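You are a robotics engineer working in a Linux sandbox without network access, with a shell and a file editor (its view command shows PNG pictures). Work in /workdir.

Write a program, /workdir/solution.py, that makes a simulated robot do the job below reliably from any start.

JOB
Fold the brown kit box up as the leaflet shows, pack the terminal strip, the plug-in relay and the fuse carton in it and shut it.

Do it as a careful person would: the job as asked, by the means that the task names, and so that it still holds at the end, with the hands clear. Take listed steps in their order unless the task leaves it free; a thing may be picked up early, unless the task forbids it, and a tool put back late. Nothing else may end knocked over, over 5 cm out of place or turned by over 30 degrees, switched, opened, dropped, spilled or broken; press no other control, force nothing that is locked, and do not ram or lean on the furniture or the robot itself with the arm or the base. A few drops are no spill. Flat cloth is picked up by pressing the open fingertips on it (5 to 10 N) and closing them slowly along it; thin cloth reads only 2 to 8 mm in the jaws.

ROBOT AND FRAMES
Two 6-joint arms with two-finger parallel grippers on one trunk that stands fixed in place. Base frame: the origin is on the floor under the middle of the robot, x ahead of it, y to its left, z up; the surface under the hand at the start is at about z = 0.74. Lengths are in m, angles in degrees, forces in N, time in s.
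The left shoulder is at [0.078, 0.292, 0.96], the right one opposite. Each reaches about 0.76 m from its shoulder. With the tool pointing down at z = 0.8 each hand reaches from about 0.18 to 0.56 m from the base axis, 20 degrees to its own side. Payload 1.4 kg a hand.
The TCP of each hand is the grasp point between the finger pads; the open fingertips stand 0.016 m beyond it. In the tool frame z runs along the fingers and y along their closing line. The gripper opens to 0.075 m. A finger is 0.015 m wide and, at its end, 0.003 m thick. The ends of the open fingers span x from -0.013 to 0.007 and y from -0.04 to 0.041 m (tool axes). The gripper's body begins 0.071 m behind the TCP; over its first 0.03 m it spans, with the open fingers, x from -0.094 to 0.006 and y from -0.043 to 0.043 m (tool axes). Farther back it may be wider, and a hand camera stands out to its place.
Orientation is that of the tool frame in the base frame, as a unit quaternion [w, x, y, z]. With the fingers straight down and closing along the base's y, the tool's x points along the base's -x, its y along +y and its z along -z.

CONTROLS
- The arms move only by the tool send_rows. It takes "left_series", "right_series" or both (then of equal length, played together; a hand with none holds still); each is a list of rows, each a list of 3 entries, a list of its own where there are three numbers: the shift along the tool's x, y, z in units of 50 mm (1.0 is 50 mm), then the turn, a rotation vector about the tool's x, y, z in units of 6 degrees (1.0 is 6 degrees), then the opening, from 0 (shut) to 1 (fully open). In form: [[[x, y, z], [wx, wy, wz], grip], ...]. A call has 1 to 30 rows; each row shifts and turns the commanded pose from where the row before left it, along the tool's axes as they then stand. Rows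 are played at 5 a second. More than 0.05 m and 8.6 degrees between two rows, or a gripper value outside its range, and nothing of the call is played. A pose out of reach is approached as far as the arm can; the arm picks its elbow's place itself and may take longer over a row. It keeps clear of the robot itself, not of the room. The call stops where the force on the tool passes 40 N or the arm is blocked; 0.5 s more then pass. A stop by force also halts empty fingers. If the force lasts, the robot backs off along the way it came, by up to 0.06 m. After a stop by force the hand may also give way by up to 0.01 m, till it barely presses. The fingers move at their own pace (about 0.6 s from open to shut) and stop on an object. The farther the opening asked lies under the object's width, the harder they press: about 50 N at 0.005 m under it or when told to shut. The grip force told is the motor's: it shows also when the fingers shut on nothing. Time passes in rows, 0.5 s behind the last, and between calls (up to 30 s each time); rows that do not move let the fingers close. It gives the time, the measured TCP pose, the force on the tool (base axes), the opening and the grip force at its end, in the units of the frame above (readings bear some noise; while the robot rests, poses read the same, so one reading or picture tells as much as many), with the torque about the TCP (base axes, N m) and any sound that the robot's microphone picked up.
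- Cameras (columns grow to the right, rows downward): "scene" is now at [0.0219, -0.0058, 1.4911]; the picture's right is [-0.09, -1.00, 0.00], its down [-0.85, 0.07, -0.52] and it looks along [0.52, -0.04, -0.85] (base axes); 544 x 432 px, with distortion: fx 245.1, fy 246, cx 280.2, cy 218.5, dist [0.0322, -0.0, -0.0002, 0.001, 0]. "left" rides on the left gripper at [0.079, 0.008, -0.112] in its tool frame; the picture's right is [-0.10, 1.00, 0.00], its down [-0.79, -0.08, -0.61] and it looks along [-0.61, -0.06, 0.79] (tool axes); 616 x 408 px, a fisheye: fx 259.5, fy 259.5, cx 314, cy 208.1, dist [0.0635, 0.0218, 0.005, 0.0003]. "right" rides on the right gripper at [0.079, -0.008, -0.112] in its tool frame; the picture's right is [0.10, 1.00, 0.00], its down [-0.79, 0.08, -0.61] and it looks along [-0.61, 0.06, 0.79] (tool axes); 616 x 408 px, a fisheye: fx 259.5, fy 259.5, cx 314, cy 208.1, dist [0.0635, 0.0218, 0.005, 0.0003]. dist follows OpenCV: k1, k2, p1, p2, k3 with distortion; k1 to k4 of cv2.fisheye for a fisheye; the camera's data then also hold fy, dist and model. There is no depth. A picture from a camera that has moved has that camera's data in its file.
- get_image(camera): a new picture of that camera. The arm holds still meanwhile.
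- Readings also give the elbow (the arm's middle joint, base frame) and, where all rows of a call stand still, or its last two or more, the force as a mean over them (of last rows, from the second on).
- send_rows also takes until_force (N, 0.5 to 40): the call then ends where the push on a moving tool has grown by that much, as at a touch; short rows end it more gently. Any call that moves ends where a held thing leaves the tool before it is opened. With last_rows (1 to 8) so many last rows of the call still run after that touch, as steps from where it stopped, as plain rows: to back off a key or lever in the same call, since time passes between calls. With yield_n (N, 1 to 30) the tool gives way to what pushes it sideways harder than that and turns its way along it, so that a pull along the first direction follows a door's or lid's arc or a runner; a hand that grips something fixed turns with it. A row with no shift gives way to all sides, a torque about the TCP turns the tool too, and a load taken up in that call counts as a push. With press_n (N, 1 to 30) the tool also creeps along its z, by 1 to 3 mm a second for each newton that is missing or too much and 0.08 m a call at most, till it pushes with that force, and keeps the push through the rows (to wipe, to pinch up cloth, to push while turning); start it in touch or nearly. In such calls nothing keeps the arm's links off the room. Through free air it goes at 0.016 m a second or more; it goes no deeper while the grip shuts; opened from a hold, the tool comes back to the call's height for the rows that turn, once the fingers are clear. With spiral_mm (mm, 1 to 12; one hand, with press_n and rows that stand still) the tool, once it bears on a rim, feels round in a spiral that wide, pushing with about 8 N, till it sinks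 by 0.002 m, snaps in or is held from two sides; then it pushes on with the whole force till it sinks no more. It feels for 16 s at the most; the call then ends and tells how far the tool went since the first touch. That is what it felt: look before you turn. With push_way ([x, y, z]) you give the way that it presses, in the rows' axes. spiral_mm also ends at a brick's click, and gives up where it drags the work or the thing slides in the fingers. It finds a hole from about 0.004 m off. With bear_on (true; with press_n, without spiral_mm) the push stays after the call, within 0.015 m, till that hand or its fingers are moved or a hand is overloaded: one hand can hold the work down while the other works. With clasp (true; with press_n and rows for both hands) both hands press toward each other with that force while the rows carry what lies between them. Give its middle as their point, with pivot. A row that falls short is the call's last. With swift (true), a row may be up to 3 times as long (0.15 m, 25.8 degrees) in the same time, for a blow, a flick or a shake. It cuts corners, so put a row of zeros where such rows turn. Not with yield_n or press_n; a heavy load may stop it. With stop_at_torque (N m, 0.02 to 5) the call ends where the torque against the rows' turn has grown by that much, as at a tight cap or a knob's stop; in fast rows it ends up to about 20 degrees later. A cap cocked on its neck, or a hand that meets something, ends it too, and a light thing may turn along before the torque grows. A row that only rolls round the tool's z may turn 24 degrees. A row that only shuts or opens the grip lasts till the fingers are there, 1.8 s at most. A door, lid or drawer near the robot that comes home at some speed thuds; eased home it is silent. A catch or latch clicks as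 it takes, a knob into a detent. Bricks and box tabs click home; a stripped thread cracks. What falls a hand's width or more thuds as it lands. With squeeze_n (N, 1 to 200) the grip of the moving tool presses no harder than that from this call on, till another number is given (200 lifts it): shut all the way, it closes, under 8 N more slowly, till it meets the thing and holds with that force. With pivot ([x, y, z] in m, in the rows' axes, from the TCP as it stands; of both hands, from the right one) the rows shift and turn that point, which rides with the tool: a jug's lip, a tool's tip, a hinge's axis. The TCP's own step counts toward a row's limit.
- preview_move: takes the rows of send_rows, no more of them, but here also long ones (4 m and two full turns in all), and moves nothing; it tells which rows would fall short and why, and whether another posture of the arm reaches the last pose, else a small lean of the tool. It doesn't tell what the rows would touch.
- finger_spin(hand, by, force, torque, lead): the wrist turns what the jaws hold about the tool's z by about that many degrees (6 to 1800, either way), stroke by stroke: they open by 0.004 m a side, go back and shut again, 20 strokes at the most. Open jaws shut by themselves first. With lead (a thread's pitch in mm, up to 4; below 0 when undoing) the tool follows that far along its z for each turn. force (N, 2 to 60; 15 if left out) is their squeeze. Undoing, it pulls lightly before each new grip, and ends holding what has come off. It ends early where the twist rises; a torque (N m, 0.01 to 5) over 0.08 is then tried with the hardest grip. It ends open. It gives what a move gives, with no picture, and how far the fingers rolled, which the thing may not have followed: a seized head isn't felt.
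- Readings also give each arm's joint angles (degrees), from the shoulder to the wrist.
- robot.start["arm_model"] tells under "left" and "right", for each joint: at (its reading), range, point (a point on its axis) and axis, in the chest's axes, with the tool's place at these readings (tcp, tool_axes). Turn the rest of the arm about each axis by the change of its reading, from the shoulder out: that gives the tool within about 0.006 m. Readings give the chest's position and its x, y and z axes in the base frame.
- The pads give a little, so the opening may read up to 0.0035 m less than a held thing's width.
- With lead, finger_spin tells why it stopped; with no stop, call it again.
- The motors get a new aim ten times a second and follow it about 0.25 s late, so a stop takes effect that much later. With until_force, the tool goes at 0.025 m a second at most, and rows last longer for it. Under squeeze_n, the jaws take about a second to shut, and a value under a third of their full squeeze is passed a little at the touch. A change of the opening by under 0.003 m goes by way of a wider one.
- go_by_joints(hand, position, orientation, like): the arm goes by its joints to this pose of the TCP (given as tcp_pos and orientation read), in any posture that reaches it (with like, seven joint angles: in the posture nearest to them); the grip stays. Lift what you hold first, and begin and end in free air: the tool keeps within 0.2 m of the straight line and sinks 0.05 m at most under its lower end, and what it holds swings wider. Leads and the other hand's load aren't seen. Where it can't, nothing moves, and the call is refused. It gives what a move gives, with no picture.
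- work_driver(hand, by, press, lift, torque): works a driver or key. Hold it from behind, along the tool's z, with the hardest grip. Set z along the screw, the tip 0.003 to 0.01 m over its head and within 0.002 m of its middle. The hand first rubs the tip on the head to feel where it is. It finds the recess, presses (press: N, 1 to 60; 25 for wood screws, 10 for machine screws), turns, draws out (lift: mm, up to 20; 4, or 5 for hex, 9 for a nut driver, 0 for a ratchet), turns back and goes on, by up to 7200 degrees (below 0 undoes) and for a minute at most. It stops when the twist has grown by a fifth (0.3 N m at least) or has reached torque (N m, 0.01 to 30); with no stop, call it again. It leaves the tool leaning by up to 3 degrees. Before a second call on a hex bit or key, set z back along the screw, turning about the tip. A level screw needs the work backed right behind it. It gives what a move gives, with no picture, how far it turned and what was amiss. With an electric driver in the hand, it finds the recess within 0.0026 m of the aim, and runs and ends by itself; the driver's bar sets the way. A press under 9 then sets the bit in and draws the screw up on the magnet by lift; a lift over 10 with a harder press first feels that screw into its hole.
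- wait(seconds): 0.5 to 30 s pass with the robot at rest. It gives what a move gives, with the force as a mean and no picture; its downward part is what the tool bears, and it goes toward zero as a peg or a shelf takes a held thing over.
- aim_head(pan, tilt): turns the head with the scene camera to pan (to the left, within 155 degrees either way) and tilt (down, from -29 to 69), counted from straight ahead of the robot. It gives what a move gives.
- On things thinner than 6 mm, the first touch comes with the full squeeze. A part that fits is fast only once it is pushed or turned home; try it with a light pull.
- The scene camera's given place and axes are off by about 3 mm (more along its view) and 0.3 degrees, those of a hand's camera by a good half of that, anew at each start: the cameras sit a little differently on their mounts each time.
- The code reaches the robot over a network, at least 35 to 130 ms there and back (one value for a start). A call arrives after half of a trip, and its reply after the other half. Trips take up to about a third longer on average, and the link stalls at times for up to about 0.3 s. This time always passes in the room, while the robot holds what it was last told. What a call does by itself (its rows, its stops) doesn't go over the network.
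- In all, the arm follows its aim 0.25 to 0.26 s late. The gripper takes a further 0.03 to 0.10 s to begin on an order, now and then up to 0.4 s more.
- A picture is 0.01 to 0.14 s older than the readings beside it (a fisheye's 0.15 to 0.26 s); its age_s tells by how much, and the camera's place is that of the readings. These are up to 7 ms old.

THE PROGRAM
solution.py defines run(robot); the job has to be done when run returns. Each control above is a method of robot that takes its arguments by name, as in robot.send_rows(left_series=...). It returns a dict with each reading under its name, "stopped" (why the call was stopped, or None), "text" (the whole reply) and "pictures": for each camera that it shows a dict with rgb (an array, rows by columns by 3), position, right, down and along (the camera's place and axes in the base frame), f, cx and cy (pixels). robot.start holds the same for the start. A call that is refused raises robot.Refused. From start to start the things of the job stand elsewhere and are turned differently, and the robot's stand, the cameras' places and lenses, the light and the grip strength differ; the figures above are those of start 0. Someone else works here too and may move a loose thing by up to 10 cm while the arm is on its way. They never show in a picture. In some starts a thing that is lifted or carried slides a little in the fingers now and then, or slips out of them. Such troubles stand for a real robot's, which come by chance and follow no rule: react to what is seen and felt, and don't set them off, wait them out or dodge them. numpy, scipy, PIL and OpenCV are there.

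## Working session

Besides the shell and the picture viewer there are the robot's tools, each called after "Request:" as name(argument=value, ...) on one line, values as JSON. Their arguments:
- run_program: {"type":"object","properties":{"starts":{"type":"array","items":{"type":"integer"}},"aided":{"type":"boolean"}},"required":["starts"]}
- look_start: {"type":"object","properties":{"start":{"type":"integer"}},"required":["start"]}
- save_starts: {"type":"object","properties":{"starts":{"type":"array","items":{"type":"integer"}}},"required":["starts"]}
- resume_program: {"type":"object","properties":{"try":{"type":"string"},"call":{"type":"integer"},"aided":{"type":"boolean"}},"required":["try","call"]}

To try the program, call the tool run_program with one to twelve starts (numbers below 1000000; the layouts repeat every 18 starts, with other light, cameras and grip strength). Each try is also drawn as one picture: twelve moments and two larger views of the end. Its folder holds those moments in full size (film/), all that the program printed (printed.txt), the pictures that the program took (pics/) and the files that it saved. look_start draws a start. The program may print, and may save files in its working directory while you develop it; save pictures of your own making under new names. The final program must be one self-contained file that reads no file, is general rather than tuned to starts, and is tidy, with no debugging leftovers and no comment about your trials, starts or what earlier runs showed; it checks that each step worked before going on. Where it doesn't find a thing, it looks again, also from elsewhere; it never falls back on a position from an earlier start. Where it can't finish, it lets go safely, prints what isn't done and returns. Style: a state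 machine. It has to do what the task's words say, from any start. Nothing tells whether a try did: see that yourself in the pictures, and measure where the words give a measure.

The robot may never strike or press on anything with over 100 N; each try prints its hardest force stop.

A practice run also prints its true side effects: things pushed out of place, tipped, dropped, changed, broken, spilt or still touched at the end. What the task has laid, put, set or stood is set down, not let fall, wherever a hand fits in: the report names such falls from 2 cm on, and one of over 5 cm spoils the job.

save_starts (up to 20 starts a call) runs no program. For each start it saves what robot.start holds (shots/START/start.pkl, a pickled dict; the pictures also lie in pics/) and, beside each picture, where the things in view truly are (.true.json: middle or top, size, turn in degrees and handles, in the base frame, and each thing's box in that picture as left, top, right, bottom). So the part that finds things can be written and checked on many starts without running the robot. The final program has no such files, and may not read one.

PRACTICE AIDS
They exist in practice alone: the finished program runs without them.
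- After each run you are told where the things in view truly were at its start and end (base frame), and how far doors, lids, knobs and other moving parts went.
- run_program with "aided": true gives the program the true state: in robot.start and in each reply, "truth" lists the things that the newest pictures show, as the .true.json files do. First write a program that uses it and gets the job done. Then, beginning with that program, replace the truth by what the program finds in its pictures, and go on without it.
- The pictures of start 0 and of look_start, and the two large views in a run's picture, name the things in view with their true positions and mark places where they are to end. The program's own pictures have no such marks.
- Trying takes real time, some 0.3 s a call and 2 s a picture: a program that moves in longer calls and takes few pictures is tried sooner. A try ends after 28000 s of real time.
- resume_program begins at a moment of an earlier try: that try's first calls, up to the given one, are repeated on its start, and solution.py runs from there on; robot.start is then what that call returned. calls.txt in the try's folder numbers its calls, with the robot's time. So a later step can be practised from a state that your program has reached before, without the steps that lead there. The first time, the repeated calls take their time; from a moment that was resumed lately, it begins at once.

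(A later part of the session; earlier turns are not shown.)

```bash
cd /workdir; cat src/fold.py
```

```text
# ---------------------------------------------------------------- folding the blank

LEAST_BITE = (12.0, 8.0)  # how high an edge has to stand for the jaws to take it: surely, and with luck
FRONT_CREASES = ("front", "top", "inner")
FRONT_HOME = dict(front=89.5, top=80, inner=99)
FRONT_STAGES = [(0, 0, 0), (0, 16, 0), (20, 20, 3), (36, 18, 7), (52, 19, 3), (52, 35, 30), (52, 53, 58), (52, 20, 78), (30, 28, 80), (10, 30, 80)]
FRONT_GUESSES = [FRONT_HOME] + [dict(zip(FRONT_CREASES, angles)) for a, b in zip(FRONT_STAGES, FRONT_STAGES[1:]) for angles in np.linspace(a, b, 6)]


def peak_for(rest):
    """How far a crease has to be bent for it to spring back to an angle."""
    return (rest + 5.4) / 0.63


def rest_after(peak):
    return 0.63 * peak - 5.4


def inner_crease(front, top):
    """Where the inner wall's crease lies (x, z), counted from the front wall's crease."""
    return np.array([-48.1 * cosd(front) - 6.7 * cosd(front + top), 48.1 * sind(front) + 6.7 * sind(front + top)])


class Folder:
    """The folds that turn the blank into a tray with a creased lid."""

    def __init__(self, bench):
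        self.bench, self.rig, self.world = bench, bench.rig, bench.world
        self.fore, self.aft = bench.fore, bench.aft

    def prise(self, hand, hinge, length, angle, lean):
        """Lift a flat panel's edge: one finger pins the card inside the crease, the other draws the edge in as the hand leans.
        The edge creeps off the fingertip, so the hand leans and lets go in one quick move."""
        go, rig = self.bench.go, self.rig
        edge, height = length * cosd(angle), length * sind(angle)
        x = 70 - edge

        def key(lean, gap, push=2, share=0.0):
            pose, _, load = hinge.inner(min(x, gap + 2 - edge), CARD, lean, gap, push, -21)
            return pose, 46.0 if push else gap, load * [1, 1, 1, 1, 1 - 2 * share, 1]

        go(hand, hinge.inner(x - 2, height + 28, -4, FULL_GAP))
        self.bench.look(hand)
        go(hand, hinge.inner(x + 1, 9, -4, FULL_GAP), pace=8)
        rig.settle(hand)
        go(hand, hinge.inner(x, 2, -4, FULL_GAP), key(-4, FULL_GAP, 0, 0.2), pace=3)
        rig.arms[hand].gap = 46.0
        go(hand, key(-3, 68, share=0.2), rest=3, squeeze_n=16)
        path = [key(a, rig.gap(hand)) for a in [*np.arange(5, lean, 8), lean, lean, lean]]
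        try:
            rig.play({hand: path + [with_gap(path[-1], FULL_GAP)]}, carrying=True)
        except Setback:
            rig.play({hand: [(rig.tool(hand), FULL_GAP, NO_LOAD)]}, rest=1)
        go(hand, hinge.inner(x, CARD, lean / 2, FULL_GAP, 0, -13), hinge.inner(x, CARD, 0, FULL_GAP),
           hinge.inner(x - 3, 60, -4, FULL_GAP), pace=12)
        return 2 * lean

    def take_edge(self, hand, hinge, length, angle, crease=(0, 0)):
        """Put the jaws round a raised edge. Gives the hand's lean and the depth of the bite."""
        lean = np.clip(angle - 33, -20, -4)
        height = crease[1] + length * sind(angle)
        depth = min(height / cosd(lean), 0.55 * length)
        x = crease[0] - length * cosd(angle) - 1.4 * sind(angle) - depth * sind(lean)
        z = max(height - depth * cosd(lean) - 1, 0)
        gap = min(FULL_GAP, (depth * cosd(angle - lean) + CARD) / sind(angle - lean) + 18)
        down = -3 if z < 1 else 0
        self.bench.go(hand, hinge.outer(x - 8, height + 24, lean, gap))
        self.bench.look(hand)
        self.bench.go(hand, hinge.outer(x - 8, z + 4, lean, gap), pace=8)
        self.rig.settle(hand)
        self.bench.go(hand, hinge.outer(x - 7, z, lean, gap, 0, down), hinge.outer(x, z, lean, gap - 14, 0, down), pace=4, squeeze_n=50)
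        return lean, depth

    @staticmethod
    def bite(hinge, length, grip, angle, down=2, push=0, crease=(0, 0)):
        """The key at which the jaws hold a panel's edge at an angle."""
        lean, depth = max(grip[0], angle - 90), grip[1]
        x = crease[0] - length * cosd(angle) - 1.4 * sind(angle) - depth * sind(lean)
        z = crease[1] + 0.4 + length * sind(angle) - 1.4 * cosd(angle) - depth * cosd(lean)
        gap = min(FULL_GAP, (depth * cosd(angle - lean) + CARD) / sind(angle - lean))
        return with_gap(hinge.outer(x, max(z, 0), lean, gap, push, -down), max(gap - 6, 0))

    def clamp(self, hand, hinge, length, angle, peak, drag=0.0):
        """Bend a panel over in the jaws, as far as their bite allows. On the way the box is pushed off, to make room for the hand."""
        grip = self.take_edge(hand, hinge, length, angle)
        depth = grip[1]
        peak = peak if depth > 16.5 else min(peak, 110, 30 + 4.5 * depth)
        drag = drag * X * (peak > 120)
        way = [*np.arange(angle + 5, peak, 8), peak]
        self.bench.go(hand, *[moved(self.bite(hinge, length, grip, a), drag * np.clip((a - 85) / 40, 0, 1)) for a in way], pace=6, rest=1)
        self.world.x[BOX] += drag
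        self.rig.wait(15 if peak > 120 else 3)
        back = 0.63 * peak
        self.bench.go(hand, *[self.bite(hinge, length, grip, a, 1) for a in np.linspace(peak, back, 7)[1:]], pace=9)
        lean, x = max(grip[0], back - 90), -(length - depth) * cosd(back) - 12 - depth * max(cosd(back), 0)
        self.bench.go(hand, hinge.outer(x, length * sind(back) - depth, lean, 45), hinge.outer(x, length + 25, lean, 45), pace=12)
        return peak

    def stroke(self, hand, hinge, length, angle, peak):
        """Bend a standing panel over with one finger, while the other pins the card inside the crease."""
        x = min(length + 7, 68 - length * cosd(angle))

        def key(a):
            lean = -2 + 35 * np.clip((a - angle) / max(85 - angle, 40), 0, 1)
            face = np.arange(0, length + 0.1, 0.25)[:, None] * [-cosd(a), sind(a)] + 1.4 * np.array([-sind(a), 1 - cosd(a)])
            face -= [x, CARD + 3 * sind(lean)]
            span = (face @ [-cosd(lean), sind(lean)])[face @ [sind(lean), cosd(lean)] >= 0].max()
            return hinge.inner(x, CARD, lean, min(FULL_GAP, span - 1.5 * (a - angle) / (peak - angle)), 3 * min(1, (a - angle) / 40), -21)

        go = self.bench.go
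        go(hand, hinge.inner(x, length * sind(angle) + 22, -2, FULL_GAP))
        self.bench.look(hand)
        go(hand, hinge.inner(x, 9, -2, FULL_GAP), pace=12)
        self.rig.settle(hand)
        go(hand, hinge.inner(x, 2, -2, FULL_GAP), hinge.inner(x, CARD, -2, FULL_GAP, 0, -21), pace=3)
        go(hand, *map(key, np.linspace(angle, peak, 12)), pace=1, rest=2, squeeze_n=200)
        self.rig.wait(15)
        go(hand, hinge.inner(x, CARD, 20, FULL_GAP, 0, -13), hinge.inner(x, CARD, 5, FULL_GAP), hinge.inner(x, length + 25, 0, FULL_GAP), pace=8)
        return peak

    def raise_pair(self, hand, kind, crease, length, goal, least):
        """Stand up the side walls or the lid's wings: the far one, then the near one."""
        bench, world = self.bench, self.world
        for s in (-1, 1):
            name, peak = (kind, s * bench.near), peak_for(goal)
            hinge = lambda tilt: Hinge(bench, (s * crease[0], crease[1]), -s * A, bench.own[hand], tilt)
            lookout = Lookout((-25 * s, -60 if kind == "side" else 210, 90))
            for attempt in attempts(12, f"a {kind} does not stay up"):
                angle = world.angle(name)
                if angle > least:
                    break
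                if s > 0 or angle < 40:
                    bench.take_station(bench.outer_x if s > 0 else FAR_X)
                with bench.checked(hand, lookout, sweep(name, 0, 104)):
                    if length * sind(angle) < LEAST_BITE[attempt % 2]:
                        bent = self.prise(hand, hinge(0), length, angle, 27)
                    elif s > 0 and angle > 62:
                        bent = self.stroke(hand, hinge(16), length, angle, peak + 2.5)
                    else:
                        bent = self.clamp(hand, hinge(20), length, angle, 122 if s > 0 else peak, (s < 0) * max(CLAMP_X - world.x[0], 0))
                    if kind == "side" and bent > 130:
                        for end in ("front ear", "back ear"):
                            world.expect((end, name[1]), -13, 3)
                if world.angle(name) > 78:
                    peak = min(peak + (goal - world.angle(name)) / 0.63, peak_for(goal) + 10)
        bench.stand_by(hand)

    def sides(self):
        self.raise_pair(self.fore, "side", (SIDE_U, -30), 48, 88.5, 84)

    def wings(self):
        self.raise_pair(self.aft, "wing", (WING_U, 220), 40, 92.5, 88.5)

    def ear_name(self, s, end):
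        return "front ear" if end < 0 else "back ear", s * self.bench.near

    def ear(self, hand, s, end, peak):
        """Take an ear between the jaws from above and swing it round its upright crease."""
        bench, name = self.bench, self.ear_name(s, end)
        angle, out = self.world.angle(name), 38 / np.tan(np.radians(self.world.angle(("side", name[1]))))
        first, back = max(25 if s > 0 else 0, angle), rest_after(peak) + 2
        way = lambda a: np.array([-s * sind(a), end * cosd(a)])

        def key(a, gap, z=31, out=0.0, turned=None, push=0.0):
            place = np.array([s * (SIDE_U + out), end * EAR_V]) + (42 if s < 0 else 32) * way(a)
            return bench.key((*place, z), (0, 0), -s * way(a if turned is None else turned), gap, force=(*(push * way(a + 90)), 0))

        bench.go(hand, key(angle, 36, 72, out, first))
        bench.look(hand)
        bench.go(hand, key(angle, 36, 31, out, first), pace=15)
        bench.go(hand, key(first, 0, 31, out / 2), rest=2, squeeze_n=50)
        bench.go(hand, *[key(a, 0, push=0.8 * a / peak) for a in [*np.arange(first + 15, peak - 5, 15), peak]], pace=10)
        self.rig.wait(15)
        bench.go(hand, *[key(a, 0) for a in np.linspace(peak, back, 4)[1:]], pace=12)
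        bench.go(hand, key(back, 30), rest=1)
        bench.go(hand, key(back, 30, 75))

    def ears(self, end, peak, least):
        """Fold in the two ears at the front (-1) or the back (1), while the other hand holds the box."""
        bench, world = self.bench, self.world
        hand, other = (self.fore, self.aft)[::-end]
        lookout = Lookout((0, -130, 90), 0) if end < 0 else Lookout((0, 75, 90))
        todo = [s for s in (-1, 1) if world.angle(self.ear_name(s, end)) < least]
        if not todo:
            return
        bench.take_station(MIDDLE_X if world.angle(("wing", bench.near)) < 45 else CLAMP_X)
        bench.go(hand, bench.standby(hand, end * 210, 30))
        locked = self.pitch() > 255
        if locked:
            hold = Hold(bench, other, (0, -77, 50), -42 * V, A, 13)
        else:
            hold = Hold(bench, other, (0, -end * 108, CARD), 28 * bench.own[other], A, 18)
        for s in todo:
            name = self.ear_name(s, end)
            searches = [sweep(name, -21, 112)] + ([] if locked else [sweep(("side", name[1]), 66, 96)])
            for attempt in attempts(4, "an ear does not stay in"):
                with bench.checked(hand, lookout, *searches):
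                    self.ear(hand, s, end, peak + 2 * attempt)
                if world.angle(name) >= least - 5 * attempt:
                    break
        bench.go(hand, bench.standby(hand))
        hold.lift()
        bench.stand_by(other)

    def pitch(self):
        """The inner wall's angle to the floor."""
        return sum(map(self.world.angle, FRONT_CREASES))

    def hold_floor(self):
        return Hold(self.bench, self.aft, (20, 60, CARD), 38 * V, A, 19)

    def raise_front(self):
        """Draw the front wall upright by the inner wall's edge."""
        bench, world, hand = self.bench, self.world, self.fore
        hold, hinge, pitch = self.hold_floor(), Hinge(bench, (14, -WALL_V), V, A), self.pitch()
        grip = self.take_edge(hand, hinge, 46.2, pitch, inner_crease(world.angle("front"), world.angle("top")))
        key = lambda front, p, push, down=0: self.bite(hinge, 46.2, grip, p, down, push, inner_crease(front, 0.7 * (p - front)))
        for pull, stages in ((2, [(2, pitch + 8, 0, 1), (6, pitch + 18, 0, 1), (14, 45, 0.5), (24, 58, 1)]),
                             (3, [(38, 70, 1.8), (54, 82, 2.8), (68, 92, 3.6)]), (4, [(80, 102, 4.2), (91, 113, 4.8, 1)])):
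            hold.brace(-pull)
            bench.go(hand, *[key(*stage) for stage in stages if stage[1] > pitch and stage[0] > world.angle("front") - 6], pace=7)
        self.rig.wait(30)
        hold.brace(-3)
        last = key(55, 72, 0)
        bench.go(hand, key(80, 97, 4), key(68, 85, 2), last, pace=9)
        bench.go(hand, with_gap(last, 40), rest=1)
        bench.go(hand, (shifted(last[0], 40 * Z), 40, NO_LOAD))
        hold.lift()

    def roll_front(self):
        """Roll the inner wall over the ears and bring it home."""
        bench, world, hand = self.bench, self.world, self.fore
        hold, hinge = self.hold_floor(), Hinge(bench, (12, -WALL_V), V, A)

        def on_inner(front, p, lean, push, down, off=0):
            """The inner finger on the inner wall's back."""
            x, z = (inner_crease(front, min(0.65 * (p - front), 100)) + [0, 1.4] + 33 * np.array([-cosd(p), sind(p)])
                    - (1.4 + off) * np.array([sind(p), cosd(p)]))
            return hinge.inner(x, z, lean, 50 if p < 165 else (x + 1.4 + 35 * cosd(front)) / cosd(lean), push, -down)

        def on_front(angle, off=0):
            """The outer finger on the front wall."""
            return hinge.outer(-38 * cosd(angle) - 1.4 - off, 38 * sind(angle), -40, np.interp(angle, (55, 85), (64, 42)), angle / 70 * (not off))

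        front, pitch = world.angle("front"), self.pitch()
        curled = pitch - front > 60
        near = on_front(front, 14) if curled else on_inner(front, pitch, -40, 0, 0, 18)
        bench.go(hand, moved(near, 40 * Z - 30 * world.box()[:3, 1]), near, squeeze_n=50)
        bench.look(hand)
        hold.brace(-2)
        if curled:
            bench.go(hand, on_front(front, 2), *map(on_front, np.linspace(front, 88, 5)), pace=6, rest=1)
            pitch += 88 - front - 15
        else:
            bench.go(hand, on_inner(front, pitch, -40, 0, 0, 3), on_inner(front + 8, pitch + 12, -40, 0.6, 0), pace=6)
        for stages in ([(70, 100, -40, 1.2, 0), (78, 120, -40, 1.6, 1)], [(81, 145, -40, 1.6, 2.5), (84, 165, -36, 1.3, 4.5), (86, 180, -26, 1, 6)],
                       [(87, 195, -14, 0.5, 8), (87, 210, -5, 0, 8)], [(88, 225, 2, 0, 8), (89, 240, 8, 0, 6)]):
            bench.go(hand, *[on_inner(*stage) for stage in stages if stage[1] > pitch + 15], pace=6, rest=1)
        self.lock_front(hinge)
        hold.lift()

    def lock_front(self, hinge):
        """With both walls in the jaws, rock the hand. Leaning out lifts the tabs over the floor, leaning in sinks them into their slots."""
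        bench, hand = self.bench, self.fore
        key = lambda lean, gap, down: with_gap(hinge.inner(gap * cosd(lean) - 1.4 - 31 * max(sind(lean), 0), 19, lean, gap, 0, -down), 0)
        bench.go(hand, key(12, 21, 3), pace=6, rest=4, squeeze_n=25)
        for _ in range(3):
            bench.go(hand, key(-5, 9, 3), pace=4, rest=2)
            bench.go(hand, key(18, 18, 12), pace=4, rest=2)
            if self.rig.clicks >= 2:
                break
        bench.go(hand, with_gap(key(10, 14, 0), 22))
        bench.go(hand, hinge.inner(20, 19, 0, 36), rest=2)
        locked = self.rig.clicks >= 2
        bench.go(hand, *([] if locked else [hinge.inner(45, 50, 0, 75)]), hinge.inner(20, 100, 0, 36 if locked else 75))

    def front(self):
        """Raise the front wall and roll it over the ears, until it stays and both of its tabs have clicked."""
        bench, world = self.bench, self.world
        for _ in attempts(9, "the front wall does not stay rolled over"):
            if self.pitch() > 255:
                break
            bench.take_station(MIDDLE_X)
            flat = self.pitch() < 11 and world.angle("front") < 6
            with bench.checked(self.fore, Lookout((0, -140, 90 if flat else 125), 0), FRONT_GUESSES):
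                if flat:
                    self.prise(self.fore, Hinge(bench, (24, 3 - INNER_V), V, A), 49.2, self.pitch(), 33)
                elif world.angle("front") < 35 and self.pitch() < 80:
                    self.raise_front()
                else:
                    self.roll_front()
        world.assume({**FRONT_HOME, **dict.fromkeys(product(("side", "front ear"), (1, -1)), 89.5)})
        bench.stand_by()
        for weight in (14, 20, 24):
            if self.rig.clicks < 2:
                FrontHold(bench, weight).leave()
                bench.stand_by(self.fore)

    def flap(self):
        bench, hinge = self.bench, Hinge(self.bench, (10, FLAP_V), -V, A)
        for attempt in attempts(8, "the flap does not stay up"):
            angle = self.world.angle("flap")
            if angle > 46:
                break
            bench.take_station(CLAMP_X)
            with bench.checked(self.aft, Lookout((0, 270, 90), 0), sweep("flap", 0, 72)):
                if 39 * sind(angle) < LEAST_BITE[attempt % 2]:
                    self.prise(self.aft, hinge, 39, angle, 24)
                else:
                    self.clamp(self.aft, hinge, 39, angle, 98)
        bench.stand_by(self.aft)
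```

```bash
cd /workdir; cat src/pack.py; cat src/job.py
```

```text
# ---------------------------------------------------------------- moving the parts

GRIP = 9 * Z  # the point of the tool at which a part's middle is held
PACK_LEAN = 15
CARRY_HEIGHT, OVER_WALL = 35.0, 68.0


def backed(pose, distance):
    return shifted(pose, -distance * pose[:3, 2])


def distance_to(point, low, high):
    return np.linalg.norm(point - np.clip(point, low, high), axis=-1)


def distance_to_blank(box, places):
    return distance_to((places - box[:2, 3]) @ box[:2, :2], (-SIDE_EDGE, -INNER_EDGE), (SIDE_EDGE, FLAP_EDGE))


class Packer:
    """Finds the parts, moves them off the work area and sets them into the box."""

    def __init__(self, bench, parts):
        self.bench, self.rig, self.world, self.parts = bench, bench.rig, bench.world, parts
        self.row = {}

    def sight(self, hand, name, place, floor=0.0):
        """Look for a part near a place, from where the hand is."""
        self.rig.settle(hand)
        part = self.rig.top_view(hand, self.rig.picture(hand), PART_HEIGHT + floor, 1.25, place, (300, 300)).find_part(name)
        self.parts[name] = part
        return part

    def search(self, name):
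        """Look for a part with the head camera, then with each hand's camera from several places."""
        self.rig.retire(*HANDS)
        best = self.rig.top_view("scene", self.rig.picture("scene"), PART_HEIGHT, 2.5).find_part(name)
        for hand, place in product(HANDS, [(470, 420), (300, 450), (540, 260)]):
            if best.fit > 0.55:
                break
            self.rig.travel(hand, self.rig.vantage(hand, np.multiply(place, (1, self.world.chains[hand].side)), 230))
            best = max(best, self.rig.top_view(hand, self.rig.picture(hand), PART_HEIGHT, 2.5).find_part(name), key=lambda part: part.fit)
            self.rig.retire(hand)
        if best.fit < 0.3:
            raise Setback(f"the {name} is nowhere to be seen")
        self.parts[name] = best

    def ease(self, hand, grasp):
        return min(self.rig.ease(hand, pose) for pose in (grasp, backed(grasp, 70), shifted(grasp, CARRY_HEIGHT * Z)))

    @staticmethod
    def grasp(place, yaw, lean=(0, 0), gap=60):
        """The pose that holds a part which lies at a place, with the camera toward the yaw."""
        R = turn(Z, yaw) @ pointing(lean, (1, 0))
        height = 4.5 - (TIP - GRIP) @ R[2] + abs(R[2, :2]) @ (TIP_HALF + [0, gap / 2])
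        return frame(R, [*place, TABLE_Z + height] - R @ GRIP)

    def best_grasp(self, hand, part):
        """Of the grasps that the arm reaches, the one that leans most like the hand in the box."""
        leans = sorted(product(range(-21, 55, 6), range(-24, 25, 6)), key=lambda lean: abs(lean[0] - PACK_LEAN) + 3 * abs(lean[1]))
        for lean in leans:
            grasp = max((self.grasp(part.place, part.yaw + flip, lean) for flip in (0, 180)), key=lambda pose: self.ease(hand, pose))
            if self.ease(hand, grasp) > 5:
                return grasp
        raise Setback("a part lies out of reach")

    def clearance(self, place):
        """How far a place lies from where the blank and the hands will move."""
        bench, goal = self.bench, self.bench.station(FAR_X)
        point = np.array([place[0], STATION_Y - bench.near * place[1]])
        boxes = [blend(self.world.box(), frame(turn(Z, goal[2]), (*goal[:2], TABLE_Z)), s) for s in (0, 0.25, 0.5, 0.75)]
        return min(distance_to(point, (200, -245), (bench.outer_x + 200, 370)), *[distance_to_blank(box, place) for box in boxes],
                   distance_to(point, (CLAMP_X - 80, 0), (CLAMP_X + 80, 450)))

    def in_the_way(self, name):
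        """Whether a part lies in the work area, or so far off that it has to be fetched first."""
        place = self.parts[name].place
        reach = np.linalg.norm(place - self.world.chains[self.hand_for(place)].column[:2])
        return self.clearance(place) < np.hypot(*PART_SIZE[name]) / 2 + 5 or reach > 430

    @staticmethod
    def hand_for(place):
        return "left" if place[1] > 0 else "right"

    def take(self, name):
        """Find a part and lift it. Gives the hand and its grasp."""
        rig, width = self.rig, PART_SIZE[name][1]
        for _ in attempts(5, f"the {name} cannot be picked up"):
            if self.parts[name].fit < 0.3:
                self.search(name)
            place = self.parts[name].place
            hand = self.hand_for(place)
            self.rig.retire(HANDS[hand == "left"])
            rig.travel(hand, rig.vantage(hand, place, 115), gap=FULL_GAP)
            part = self.sight(hand, name, place)
            for _ in range(3):
                if part.fit < 0.3:
                    break
                grasp, before = self.best_grasp(hand, part), part
                rig.travel(hand, backed(grasp, 70), gap=FULL_GAP)
                part = self.sight(hand, name, part.place)
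                if part.fit < 0.6 or np.linalg.norm(part.place - before.place) > 20 or abs(wrap(part.yaw - before.yaw, 180)) > 25:
                    continue
                grasp = self.best_grasp(hand, part)
                rig.travel(hand, backed(grasp, 30), gap=width + 28, pace=20)
                rig.settle(hand)
                rig.travel(hand, grasp, pace=8, rest=1)
                rig.play({hand: [(grasp, 0, NO_LOAD)]}, rest=6, squeeze_n=25)
                if 15 < rig.gap(hand) < width + 8:
                    rig.travel(hand, shifted(grasp, CARRY_HEIGHT * Z), pace=12, carrying=True)
                    return hand, grasp
                rig.play({hand: [(grasp, width + 28, NO_LOAD)]}, rest=3)
                rig.travel(hand, backed(grasp, 70), gap=FULL_GAP)
                part = self.sight(hand, name, part.place)

    def set_down(self, hand, pose, play):
        """Lower the held part until it bears, let go by a little play, and draw the fingers out."""
        rig, gap = self.rig, self.rig.gap(hand) + play
        rig.settle(hand, carrying=True)
        rig.travel(hand, shifted(pose, 6 * Z), pace=12, carrying=True)
        rig.settle(hand, carrying=True)
        rig.play({hand: [(shifted(pose, 3 * Z), 0, NO_LOAD), (pose, 0, NO_LOAD), (pose, 0, load_at(-2 * Z))]}, rest=1, carrying=True)
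        rig.play({hand: [(pose, gap, NO_LOAD)]}, rest=3)
        rig.travel(hand, backed(pose, 30), pace=8)
        rig.travel(hand, backed(pose, 60), backed(pose, 80), gap=gap + 10, pace=20)

    def put_back(self, hand, *way):
        """After a setback that has left the part in the jaws, set it down at the end of a way, or on the spot."""
        if self.rig.gap(hand) > 15 and "held thing" not in (self.rig.reply["stopped"] or ""):
            if way:
                self.rig.travel(hand, *way, pace=25, carrying=True)
            tool = self.rig.tool(hand)
            self.set_down(hand, shifted(tool, (TABLE_Z + 6 - apply(tool, TIP)[2]) * Z), 15)

    def carry(self, hand, *poses):
        try:
            self.rig.travel(hand, *poses, pace=25, carrying=True)
        except Setback:
            self.put_back(hand)
            raise

    def free_spot(self, hand, name, grasp):
        """Where a part is out of the way and easy to take again: the place, and the pose that sets it down there."""
        chain, radius = self.world.chains[hand], np.hypot(*PART_SIZE[name]) / 2
        others = [part.place for other, part in self.parts.items() if other != name and part.fit > 0.3]
        grip, facing = apply(grasp, GRIP), np.degrees(np.arctan2(grasp[1, 0], grasp[0, 0]))

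        def rate(place):
            toward = chain.column[:2] - place
            pose = shifted(about(grip, Z, np.degrees(np.arctan2(toward[1], toward[0])) - facing) @ grasp, [*(place - grip[:2]), 0])
            margins = [self.clearance(place) - radius - 12, self.bench.table.room(place) - radius - 15, 410 - np.linalg.norm(toward),
                       3 * (self.ease(hand, pose) - 6), *[np.linalg.norm(place - other) - 105 for other in others]]
            return min(0, *margins) - 0.01 * np.linalg.norm(place - (400, 360 * chain.side)), place, pose

        return max((rate(np.array([x, y * chain.side])) for x in range(280, 540, 20) for y in range(340, 560, 20)), key=lambda spot: spot[0])[1:]

    def park(self, hand, name, grasp):
        place, pose = self.free_spot(hand, name, grasp)
        toward = self.world.chains[hand].column[:2] - grasp[:2, 3]
        drawn_in = shifted(grasp, [*(unit(toward) * np.clip(grasp[0, 3] - 470, 0, 150)), CARRY_HEIGHT])
        self.carry(hand, drawn_in, shifted(pose, CARRY_HEIGHT * Z))
        self.set_down(hand, pose, 18)
        self.sight(hand, name, place)

    def clear(self):
        """Move the parts that lie in the way aside."""
        for name in self.parts:
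            if self.parts[name].fit < 0.3:
                self.search(name)
        for name in sorted(self.parts, key=lambda name: -abs(self.parts[name].place[1])):
            for _ in attempts(4, f"the {name} is still in the way"):
                if self.parts[name].fit < 0.3:
                    self.search(name)
                if not self.in_the_way(name):
                    break
                hand, grasp = self.take(name)
                self.park(hand, name, grasp)
        self.rig.retire(*HANDS)

    def insert(self, hand, name, a):
        """Carry a part low up to the box, and over the wall into its row. The aft hand goes round the raised lid.
        A part that had slipped into the box is only lifted across."""
        bench, world = self.bench, self.world
        place = lambda a, v: apply(world.box(), bench.mirror * (a, v, 0))[:2]
        pose = lambda a, v, z: shifted(self.grasp(place(a, v), world.x[2] + 90 * bench.own[hand][1], (PACK_LEAN, 0)), z * Z)
        tool = self.rig.tool(hand)
        start = bench.mirror * apply(inverse(world.box()), tool[:3, 3])
        beside = start[0] > 110 and -125 < start[1] < 335
        way = [(150, 335), (150, 10)] if hand == bench.aft else [(150, 10) if beside else (a, -160)]
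        outside = [pose(*way[-1], OVER_WALL), pose(*way[-1], CARRY_HEIGHT)]
        if self.is_packed(name):
            entry = [shifted(tool, (OVER_WALL - CARRY_HEIGHT) * Z)]
        else:
            entry = [pose(*point, CARRY_HEIGHT) for point in (way[-1:] if beside else way)] + outside[:1]
        self.carry(hand, *entry, pose(a, 4, OVER_WALL))
        try:
            bench.look(hand, carrying=True)
        except Setback:
            self.put_back(hand, *outside)
            raise
        self.rig.travel(hand, pose(a, 4, OVER_WALL), carrying=True)
        self.set_down(hand, pose(a, 4, CARD), 11)
        self.sight(hand, name, place(a, 4), CARD)
        self.rig.travel(hand, *[pose(*point, 85) for point in way[::-1]], gap=FULL_GAP)

    def is_packed(self, name):
        part = self.parts[name]
        return part.fit > 0.3 and (abs(apply(inverse(self.world.box()), [*part.place, TABLE_Z])[:2]) < (76, 62)).all()

    def rows(self):
        """Where across the box each part goes. Those on the aft hand's side, which has the longer way, go nearest."""
        rows, a = {}, -64
        for name in sorted(self.parts, key=lambda name: self.parts[name].fit and self.hand_for(self.parts[name].place) == self.bench.aft):
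            rows[name] = a + PART_SIZE[name][1] / 2
            a += PART_SIZE[name][1] + 15
        return rows

    def pack(self):
        self.row = rows = self.row or self.rows()
        for name in PART_SIZE:
            for _ in attempts(5, f"the {name} is not in the box"):
                if self.parts[name].fit < 0.3:
                    self.search(name)
                if self.is_packed(name):
                    break
                hand, grasp = self.take(name)
                if self.is_packed(name) or abs(grasp[2, 2] + cosd(PACK_LEAN)) < 0.002 and grasp[2, 0] < 0:
                    self.insert(hand, name, rows[name])
                else:
                    self.park(hand, name, grasp)
        self.rig.retire(*HANDS)


# ---------------------------------------------------------------- the job

class Job:
    """The state machine. Each state does its step, checks it and names the next state. After a setback the hands
    withdraw, the box is found again, and the state is entered anew."""

    STEPS = {"survey": "finding the box and the parts", "clear": "clearing the work area", "sides": "raising the sides",
             "ears": "folding the ears in", "front": "raising and locking the front wall", "lid_creases": "creasing the wings and the flap",
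             "back_wall": "raising the back wall", "pack": "packing the parts", "shut": "shutting the lid"}

    def __init__(self, robot):
        self.rig = Rig(robot)
        self.world = self.rig.world
        self.bench = self.folder = self.packer = self.closer = None

    def find_box(self, turns, shapes):
        """Find the box with the head camera. Gives the picture."""
        rig, world = self.rig, self.world
        for pan, tilt in ((0, 60), (15, 54), (-15, 66)):
            rig.note(rig.robot.aim_head(pan=pan, tilt=tilt))
            picture = rig.picture("scene")
            view = rig.top_view("scene", picture, 0, 5)
            finds = [(*view.find_box(world.box(), {**world.angles(), **shape}, turns), shape) for shape in shapes]
            place, match, shape = max(finds, key=lambda find: find[1])
            if match > 0.4:
                world.assume(shape)
                world.reset(BOX, place, [6, 6, 4])
                world.track("scene", picture, rig.reply, (6, 4, 3, 3), list(shapes[-1]))
                return picture
        raise Setback("the box is nowhere to be seen")

    def survey(self):
        """Find the blank, the parts and the free table, and let each hand learn its errors from the blank."""
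        rig, world = self.rig, self.world
        rig.retire(*HANDS)
        picture = self.find_box(range(0, 360, 5), [{}])
        tops, view = rig.top_view("scene", picture, PART_HEIGHT, 2.5), rig.top_view("scene", picture, 0, 5)
        parts = {name: tops.find_part(name) for name in PART_SIZE}
        loose = distance_to_blank(world.box(), view.places) < 15
        for part in parts.values():
            if part.fit:
                loose |= np.linalg.norm(view.places - part.place, axis=-1) < 65
        self.bench = bench = Bench(rig, Table(view, loose))
        self.folder, self.packer, self.closer = Folder(bench), Packer(bench, parts), Closer(bench)
        for hand, v in ((bench.fore, -30), (bench.aft, 150)):
            for twist, height in ((0, 170), (40, 110), (-40, 110)):
                rig.travel(hand, rig.vantage(hand, apply(world.box(), (0, v, 0))[:2], height, twist))
                if world.track(hand, rig.picture(hand), rig.reply, (32, 24, 16, 12, 8, 5, 3, 3)) < 0.5:
                    raise Setback("a hand's camera does not find the blank")
            rig.retire(hand)
        return "clear"

    def clear(self):
        self.packer.clear()
        return "sides"

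    def sides(self):
        self.folder.sides()
        return "ears"

    def ears(self):
        self.folder.ears(-1, 146, 70)
        self.folder.ears(1, 158, 80)
        return "front"

    def front(self):
        self.folder.front()
        return "lid_creases"

    def lid_creases(self):
        """The wings and the flap are creased while the lid still lies on the table."""
        self.folder.wings()
        self.folder.flap()
        self.folder.ears(1, 160, 87)
        return "back_wall"

    def back_wall(self):
        self.closer.back_wall()
        return "pack"

    def pack(self):
        self.packer.pack()
        return "shut"

    def shut(self):
        self.closer.shut()
        return "done"

    def recover(self, state):
        """Find the box again, and measure the creases that the state was working on."""
        if state != "survey":
            self.find_box(range(-40, 41, 4), self.bench.shapes())
            self.bench.reassess()

    def run(self, state="survey"):
        setbacks, upset = Counter(), False
        while state != "done":
            try:
                if upset:
                    self.recover(state)
                state, upset = getattr(self, state)(), False
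            except (Setback, self.rig.robot.Refused) as trouble:
                setbacks[state] += 1
                upset = True
                print(f"Setback while {self.STEPS[state]}: {trouble}")
                self.rig.withdraw()
                if setbacks[state] > 9 or self.rig.overdue():
                    left = list(self.STEPS)[list(self.STEPS).index(state):]
                    print("Not done:", "; ".join(self.STEPS[step] for step in left))
                    return
        self.rig.retire(*HANDS)
        print("The box is folded, packed and shut.")


def run(robot):
    Job(robot).run()
```

```bash
cd /workdir; cat src/bench.py; sed -n 1,110p src/close.py
```

```text
# ---------------------------------------------------------------- poses and paths at the box

TIP_HALF = np.array([5.0, 3.0])
A, V = np.eye(2)
STATION_Y = 50.0
FAR_X, MIDDLE_X, CLAMP_X = 338.0, 380.0, 408.0  # how far off the box stands for the work on its different parts
Lookout = namedtuple("Lookout", "tip lean sideways", defaults=(20, False))  # a place from which a hand sees the box at a slant


def with_gap(key, gap):
    return key[0], gap, key[2]


def sweep(name, low, high, step=3):
    return [{name: angle} for angle in np.arange(low, high + 1, step)]


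def moved(key, by):
    return shifted(key[0], by), key[1], key[2]


class Bench:
    """Hand paths in work coordinates: a toward the robot, v toward the lid, z up, from the middle of the box's floor.
    The fore hand is the one at the front wall's end of the blank, the aft hand the one at the lid's end."""

    def __init__(self, rig, table):
        self.rig, self.world, self.table = rig, rig.world, table
        self.near = 1 if self.world.box()[0, 0] < 0 else -1
        self.fore, self.aft = HANDS[::self.near]
        self.own = {self.fore: -V, self.aft: V}
        self.mirror = np.array([self.near, 1, 1])
        self.outer_x = np.clip(table.near_edge + 130, CLAMP_X, 436)
        self.unchecked, self.slides = None, 0

    def station(self, x):
        """The box's place and yaw for work at this distance from the robot."""
        return np.array([x, STATION_Y * self.near, 90 + 90 * self.near])

    def key(self, tip, lean, camera, gap=0.0, finger=(0, 0), force=(0, 0, 0)):
        """A pose, gap and load. The hand leans by angles toward a and v and has its camera on the given side.
        `tip` is the lowest point of the fingertips' middle, or of the finger on the given side."""
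        R = pointing(self.mirror[:2] * lean, self.mirror[:2] * camera)
        point = np.array([0, np.sign(R[:2, 1] @ (self.mirror[:2] * finger)) * gap / 2, FINGER_REACH])
        place = self.mirror * tip + Z * (abs(R[2, :2]) @ TIP_HALF) - R @ point
        box = self.world.box()
        return box @ frame(R, place), gap, load_at(box[:3, :3] @ (self.mirror * force), point)

    def path(self, hand, keys, pace):
        arm = self.rig.arms[hand]
        last, path = (arm.aim, arm.gap, arm.load), []
        for pose, gap, load in keys:
            far = np.linalg.norm(apply(pose, load[3:]) - apply(last[0], load[3:])) / pace
            turned = np.linalg.norm(rotvec(last[0][:3, :3].T @ pose[:3, :3])) / min(7.0, 2 + pace / 2)
            count = int(np.ceil(max(far, turned, np.linalg.norm(load[:3] - last[2][:3]) / 6, 0.5)))
            for s in np.arange(1, count + 1) / count:
                path.append((blend(last[0], pose, s), last[1] + s * (gap - last[1]), last[2] + s * (load - last[2])))
            last = (pose, gap, load)
        return path

    def go(self, hand, *keys, pace=30.0, **options):
        if keys:
            self.rig.play({hand: self.path(hand, keys, pace)}, **options)

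    def go_both(self, keys, pace=30.0, **options):
        self.rig.play({hand: self.path(hand, keys[hand], pace) for hand in keys}, **options)

    def lag(self, hand, way):
        """How far the fingertips are short of their aim along a way."""
        return self.rig.miss(hand) @ self.world.box()[:3, :3] @ (self.mirror * way)

    def insist(self, hand, key, way, force, gain, most, within):
        """Push harder along a way until the fingertips are at their aim. Gives the force that it took."""
        for _ in range(6):
            lag = self.lag(hand, way)
            if lag < within or force >= most:
                break
            force = min(force + gain * lag, most)
            self.go(hand, key(force), rest=1)
        return force

    def standby(self, hand, v=None, gap=FULL_GAP):
        """A key above the hand's own end of the blank."""
        raised = hand == self.aft and self.world.angle("back") > 6
        v = (-150 if hand == self.fore else 340 if raised else 270) if v is None else v
        return self.key((0, v, 170 if raised else 110), 15 * self.own[hand], self.own[hand], gap)

    def stand_by(self, *hands):
        self.rig.play({hand: self.rig.route(hand, [self.standby(hand)[0]], FULL_GAP) for hand in hands or HANDS})

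    def look(self, hand, **options):
        """Bring a hand to rest and fit the box to its picture. Gives the share of the box's edges that are where they should be."""
        self.rig.settle(hand, **options)
        self.world.loosen(1, 0.4)
        share = self.world.track(hand, self.rig.picture(hand), self.rig.reply)
        if share < 0.3:
            raise Setback("the box is not where it was")
        return share

    def find_again(self, hand, skip=(), slack=9):
        """After a touch that may have moved the box, and turned the creases to skip. Gives the view."""
        world, picture = self.world, self.rig.picture(hand)
        world.loosen(slack, slack / 3)
        if world.track(hand, picture, self.rig.reply, (24, 16, 10, 6, 4, 3, 3), skip) < 0.3:
            raise Setback("the box is not where it was")
        return BoxView(picture, inverse(world.box()) @ world.eye(hand, picture, self.rig.reply), world.angles())

    def visit(self, hand, lookout):
        camera = A if lookout.sideways else self.own[hand]
        self.rig.travel(hand, self.key(lookout.tip, lookout.lean * self.own[hand], camera)[0], gap=0)

    def gauge(self, hand, lookout, *searches):
        """Measure creases from where the hand is and from a lookout. Each search is a list of guesses for some angles."""
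        names = [name for guesses in searches for name in guesses[0]]
        views = [self.find_again(hand, names)]
        if lookout:
            self.visit(hand, lookout)
            views.append(self.find_again(hand, names, 2))
        for guesses in searches:
            self.world.measure(views, guesses)

    @contextmanager
    def checked(self, *gauging):
        """Round a touch that may turn creases: they are gauged after it, or after the setback that cuts it short."""
        self.unchecked = gauging
        yield
        self.gauge(*gauging)
        self.unchecked = None

    def shapes(self):
        """What the box may look like now: as last seen, or with a few guesses for the creases that are still to be gauged."""
        guesses = self.unchecked[2] if self.unchecked else []
        return [{}] + guesses[::1 + len(guesses) // 12]

    def reassess(self):
        self.stand_by()
        self.gauge(*self.unchecked or (self.fore, None))
        self.unchecked = None

    def pin_for(self, hand, end):
        """A place on the card and a side for the camera, at which a hand can take the box from where it is to an end pose."""
        move, own = end @ inverse(self.world.box()), self.own[hand]

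        def ease(pin):
            poses = [self.key((*pin[0], z), 12 * own, pin[1])[0] for z in (0, 90)]
            return min(12, *[self.rig.ease(hand, T @ pose) for T in (np.eye(4), move) for pose in poses])

        rows = (222, 260) if hand == self.aft else (-20, -105) if self.world.angle("front") < 3 else (-20,)
        return max([((a, v), unit(side * A + own)) for a in (0, 40, -40, 70) for v in rows for side in (0.7, 0.2, 1.5, -0.4)], key=ease)

    def shift(self, goal):
        """Slide the box to a place and yaw under the shut fingers of both hands. A firm touch first tells each hand
        how high the card lies, and the fingers press the harder the more slides the box has needed."""
        end = frame(turn(Z, goal[2]), (*goal[:2], TABLE_Z))
        pins, level = {hand: self.pin_for(hand, end) for hand in HANDS}, dict.fromkeys(HANDS, 0.0)
        weight, self.slides = min(6 + 2 * (self.slides // 2), 12), self.slides + 1

        def keys(box, *heights, down=0, pull=0):
            move = box @ inverse(self.world.box())
            way = lambda at: apply(end, self.mirror * [*at, 0]) - apply(self.world.box(), self.mirror * [*at, 0])
            load = lambda at: load_at(pull * way(at) / max(np.linalg.norm(way(at)), 15) - down * Z)
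            return {hand: [(move @ self.key((*at, z + level[hand]), 12 * self.own[hand], camera)[0], 0, load(at)) for z in heights]
                    for hand, (at, camera) in pins.items()}

        self.rig.play({hand: self.rig.route(hand, [above[0][0]], 0) for hand, above in keys(self.world.box(), 90).items()})
        self.find_again(self.aft)
        self.look(self.fore)
        start = self.world.box()
        self.go_both(keys(start, 10))
        self.go_both(keys(start, 2), pace=4)
        self.go_both(keys(start, CARD - 1, down=14), pace=4, rest=1)
        level = {hand: np.clip(-self.lag(hand, Z), -6, 6) for hand in HANDS}
        steps = [keys(blend(start, end, s), CARD - 0.5, down=weight, pull=weight / 2) for s in (0.03, 0.25, 0.5, 0.75, 1)]
        self.go_both({hand: [step[hand][0] for step in steps] for hand in HANDS}, pace=8)
        self.go_both(keys(end, CARD, 90))
        self.world.reset(BOX, goal, [6, 6, 3])
        for hand in HANDS:
            self.world.felt_level(hand, level[hand])
        self.stand_by()
        self.find_again(self.fore)

    def take_station(self, x):
        """Slide the box to where the work at hand is in reach. It trails the fingers, so they aim beyond."""
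        goal = self.station(x)
        for attempt in attempts(6, "the box does not slide to its place"):
            off = self.world.x[BOX] - goal
            off[2] = wrap(off[2])
            if (abs(off - [4 * np.sign(x - MIDDLE_X), 0, 0]) < np.multiply([14, 24, 5.5], max(1, attempt / 2))).all():
                break
            self.shift(goal - np.clip(0.3 * (1 + attempt) * off, [-7, -10, -7], [7, 10, 7]))
        self.slides = 0


class Hinge:
    """Keys for a hand whose jaws lie across a crease: x runs from the crease inward, and a positive lean is inward.
    The tilt is along the crease, toward the camera's side."""

    def __init__(self, bench, origin, inward, camera, tilt=0):
        self.bench, self.origin, self.inward, self.camera, self.tilt = bench, np.array(origin), inward, camera, tilt

    def key(self, side, x, z, lean, gap, push=0.0, lift=0.0):
        along = np.degrees(np.arctan2(sind(self.tilt), cosd(self.tilt) * cosd(lean)))
        return self.bench.key((*(self.origin + x * self.inward), z), lean * self.inward + along * self.camera,
                              self.camera, gap, side * self.inward, (*(push * self.inward), lift))

    def outer(self, *place):
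        return self.key(-1, *place)

    def inner(self, *place):
        return self.key(1, *place)


class Hold:
    """One hand pressed down on the box, which it keeps in place while the other works."""

    def __init__(self, bench, hand, tip, lean, camera, weight, gap=0.0, rise=None):
        self.bench, self.hand = bench, hand
        key = lambda up, force=0: bench.key(tip + up * Z, lean, camera, gap, force=-force * Z)
        bench.go(hand, key(rise or 90 - tip[2]))
        bench.look(hand)
        bench.go(hand, key(7), pace=20)
        bench.rig.settle(hand)
        self.key = key(0, weight)
        bench.go(hand, key(-0.5), self.key, pace=3.5)

    def brace(self, push):
        """Push along v as well, against what the other hand does."""
        pose, gap, load = self.key
        self.bench.go(self.hand, (pose, gap, load + load_at(push * self.bench.world.box()[:3, 1], np.zeros(3))))

    def lift(self, height=90):
        pose, gap, _ = self.key
        self.bench.go(self.hand, (pose, gap, NO_LOAD), (shifted(pose, height * Z), gap, NO_LOAD))


class FrontHold(Hold):
    """The fore hand holds the front wall down, low enough for the lid to swing over it."""

    def __init__(self, bench, weight=12):
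        bench.go(bench.fore, bench.key((20, -110, 120), -20 * V, unit(A + V), 50))
        super().__init__(bench, bench.fore, (20, -72, 50), -30 * V, V, weight, gap=50, rise=35)

    def leave(self):
        key = lambda v, z: self.bench.key((20, v, z), -30 * V, V, 50)
        self.lift(1)
        self.bench.go(self.hand, key(-80, 62), key(-125, 75), self.bench.key((20, -160, 130), -25 * V, unit(2 * A + V), 60), pace=15)


# ---------------------------------------------------------------- raising the back wall and shutting the lid

LID_LOOKOUT = Lookout((20, -155, 140), sideways=True)
TUCKED = 158  # the lid's pitch from which on its flap is behind the front wall
LID_HOME = dict(back=88, lid=93, flap=85)
LID_SHUT = [dict(LID_HOME, lid=lid) for lid in range(96, 77, -2)]
LID_RAISED = [dict(back=back, lid=lid) for back, lid in product(range(0, 61, 4), (0, 8, 16, 24, 32, 42))]
LID_AJAR = [dict(back=47 if lid < 62 else 87, lid=lid, flap=flap) for lid, flap in product(range(0, 77, 4), (42, 54))]


def lid_point(back, lid, along, out=0.0, flap=None, along_flap=0.0):
    """A point (v, z) on or off the outer face of the lid, or of its flap."""
    pitch = back + lid
    point = np.array([WALL_V, 1.4]) + 48.2 * heading(back) + along * heading(pitch)
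    if flap is not None:
        pitch += flap
        point += along_flap * heading(pitch)
    return point + (1.4 + out) * heading(pitch - 90)


class Closer:
    """The folds of the back wall and the lid."""

    def __init__(self, bench):
        self.bench, self.rig, self.world = bench, bench.rig, bench.world
        self.fore, self.aft = bench.fore, bench.aft

    def pitch(self):
        """The lid's angle to the floor: 180 when it is shut."""
        return self.world.angle("back") + self.world.angle("lid")

    def touch(self, a, point, pitch, lean, force=(0, 0)):
        """The key for shut fingertips against a face that runs through a point (v, z) at a pitch."""
        normal = heading(pitch - 90)
        v, z = point + 3 * normal * abs(normal @ [-cosd(lean), sind(lean)])
        return self.bench.key((a, v, max(z - 3 * sind(lean), 0)), (0, lean), A, force=(0, *force))

    def on_lid(self, back, lid, along, push=0.0, out=0.0, forward=0.0):
        """The key for the aft hand on the lid's outer face."""
        pitch = back + lid
        lean = np.clip(50 + (110 - pitch) / 8, 46, 56)
        return self.touch(25, lid_point(back, lid, along, out), pitch, lean, push * heading(pitch + 90) - [forward, 0])

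    def tilt_tray(self):
        """Break in the back wall's crease: one hand pins that wall to the table, and the other tilts the tray up by a side.
        While that crease is fresh, a lifted lid may give at its own crease instead."""
        bench, hand = self.bench, self.fore
        bench.go(hand, bench.standby(hand, gap=40))
        hold = Hold(bench, self.aft, (22, 113, CARD), 43 * V, A, 17)
        astride = lambda z, gap: bench.key((SIDE_U + 0.5, -36, z), -32 * V, -V, gap)

        def key(angle, push=0.0):
            box = self.world.box()
            tilt = box @ about(np.array([0, WALL_V, CARD / 2]), X, -angle)
            return tilt @ inverse(box) @ astride(29, 0)[0], 0, load_at(push * tilt[:3, :3] @ [0, 0.28, 0.96])

        bench.go(hand, astride(80, 40))
        bench.look(hand)
        bench.go(hand, astride(29, 40), pace=12)
        self.rig.settle(hand)
        bench.go(hand, key(0), rest=4, squeeze_n=20)
        bench.go(hand, *[key(angle, min(angle / 12, 1.2)) for angle in np.linspace(4, 37, 8)], pace=8, rest=1)
        self.rig.wait(8)
        bench.go(hand, *[key(angle, (angle - 12) / 26) for angle in np.linspace(32, 7, 5)], pace=10)
        hold.lift()
        bench.go(hand, key(2), pace=6)
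        bench.go(hand, astride(31, 40), rest=2, squeeze_n=50)
        bench.go(hand, astride(90, 40))
        self.world.expect("back", 14, 4)
        bench.stand_by()

    def scoop(self):
        """Scoop up the lid by its flap and swing it over, till the back wall stands against its ears."""
        bench, hand = self.bench, self.aft
        rest, flap = self.world.angle("lid"), self.world.angle("flap")
        first = max(self.world.angle("back") - 5, 0) / 82
        hold = FrontHold(bench)

        def key(share, out=0.0):
            back, lid = 82 * share, rest + share * (26 + 0.3 * rest)
            point = lid_point(back, lid, 153, out, flap, 14 + 3.5 * share if share else 12)
            return self.touch(25, point, back + lid + flap, 56 - (back + lid) / 10, 0.7 * min(2.8 * share, 1) * heading(back + lid + 100))

        bench.go(hand, bench.key((25, 345, 70 + 2 * self.pitch()), 30 * V, A))
        bench.look(hand)
        bench.go(hand, key(first, 30) if self.pitch() > 8 else bench.key((25, 316, 9), 56 * V, A))
        self.rig.settle(hand)
        bench.go(hand, key(first, 2), *map(key, np.linspace(first + 0.04, 0.47, 7)), pace=12)
        hold.brace(0.5)
        bench.go(hand, *map(key, np.linspace(0.55, 1, 6)), pace=14)
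        self.rig.wait(15)
        bench.go(hand, *map(key, np.linspace(0.91, 0.45, 6)), key(0.4, 14), self.on_lid(34, 14 + rest, 215, out=50), pace=25)
        hold.leave()

    def way_under(self, back, lid):
        """Keys that take the aft hand in under the raised lid."""
        return [self.on_lid(back, lid, along, out=out) for along, out in ((215, 50), (150, 50), (40, 40))]

    def push_upright(self, spring):
        """From under the lid, push the back wall upright. `spring` is the share of its stiffness that the lid's crease still has."""
        back, lid = self.world.angle("back"), self.world.angle("lid")
        self.rig.settle(self.aft)
        stages = [(back + 12, lid + 1, 0.8), (45, 0, 1.2), (62, 4, 1.4), (78, 7, 2), (90, 12, 2.6)]
        keys = [self.on_lid(min(b, 90), max(l, lid), 32, push * spring, forward=push * (1 - spring) / 2) for b, l, push in stages if b >= back + 12]
        self.bench.go(self.aft, self.on_lid(back, lid, 32, out=3), *keys, pace=6)

    def heave(self):
        """Raise the back wall by a push close to it, for a lid that has been bent already."""
        bench, lid = self.bench, self.world.angle("lid")
        hold = FrontHold(bench)
```

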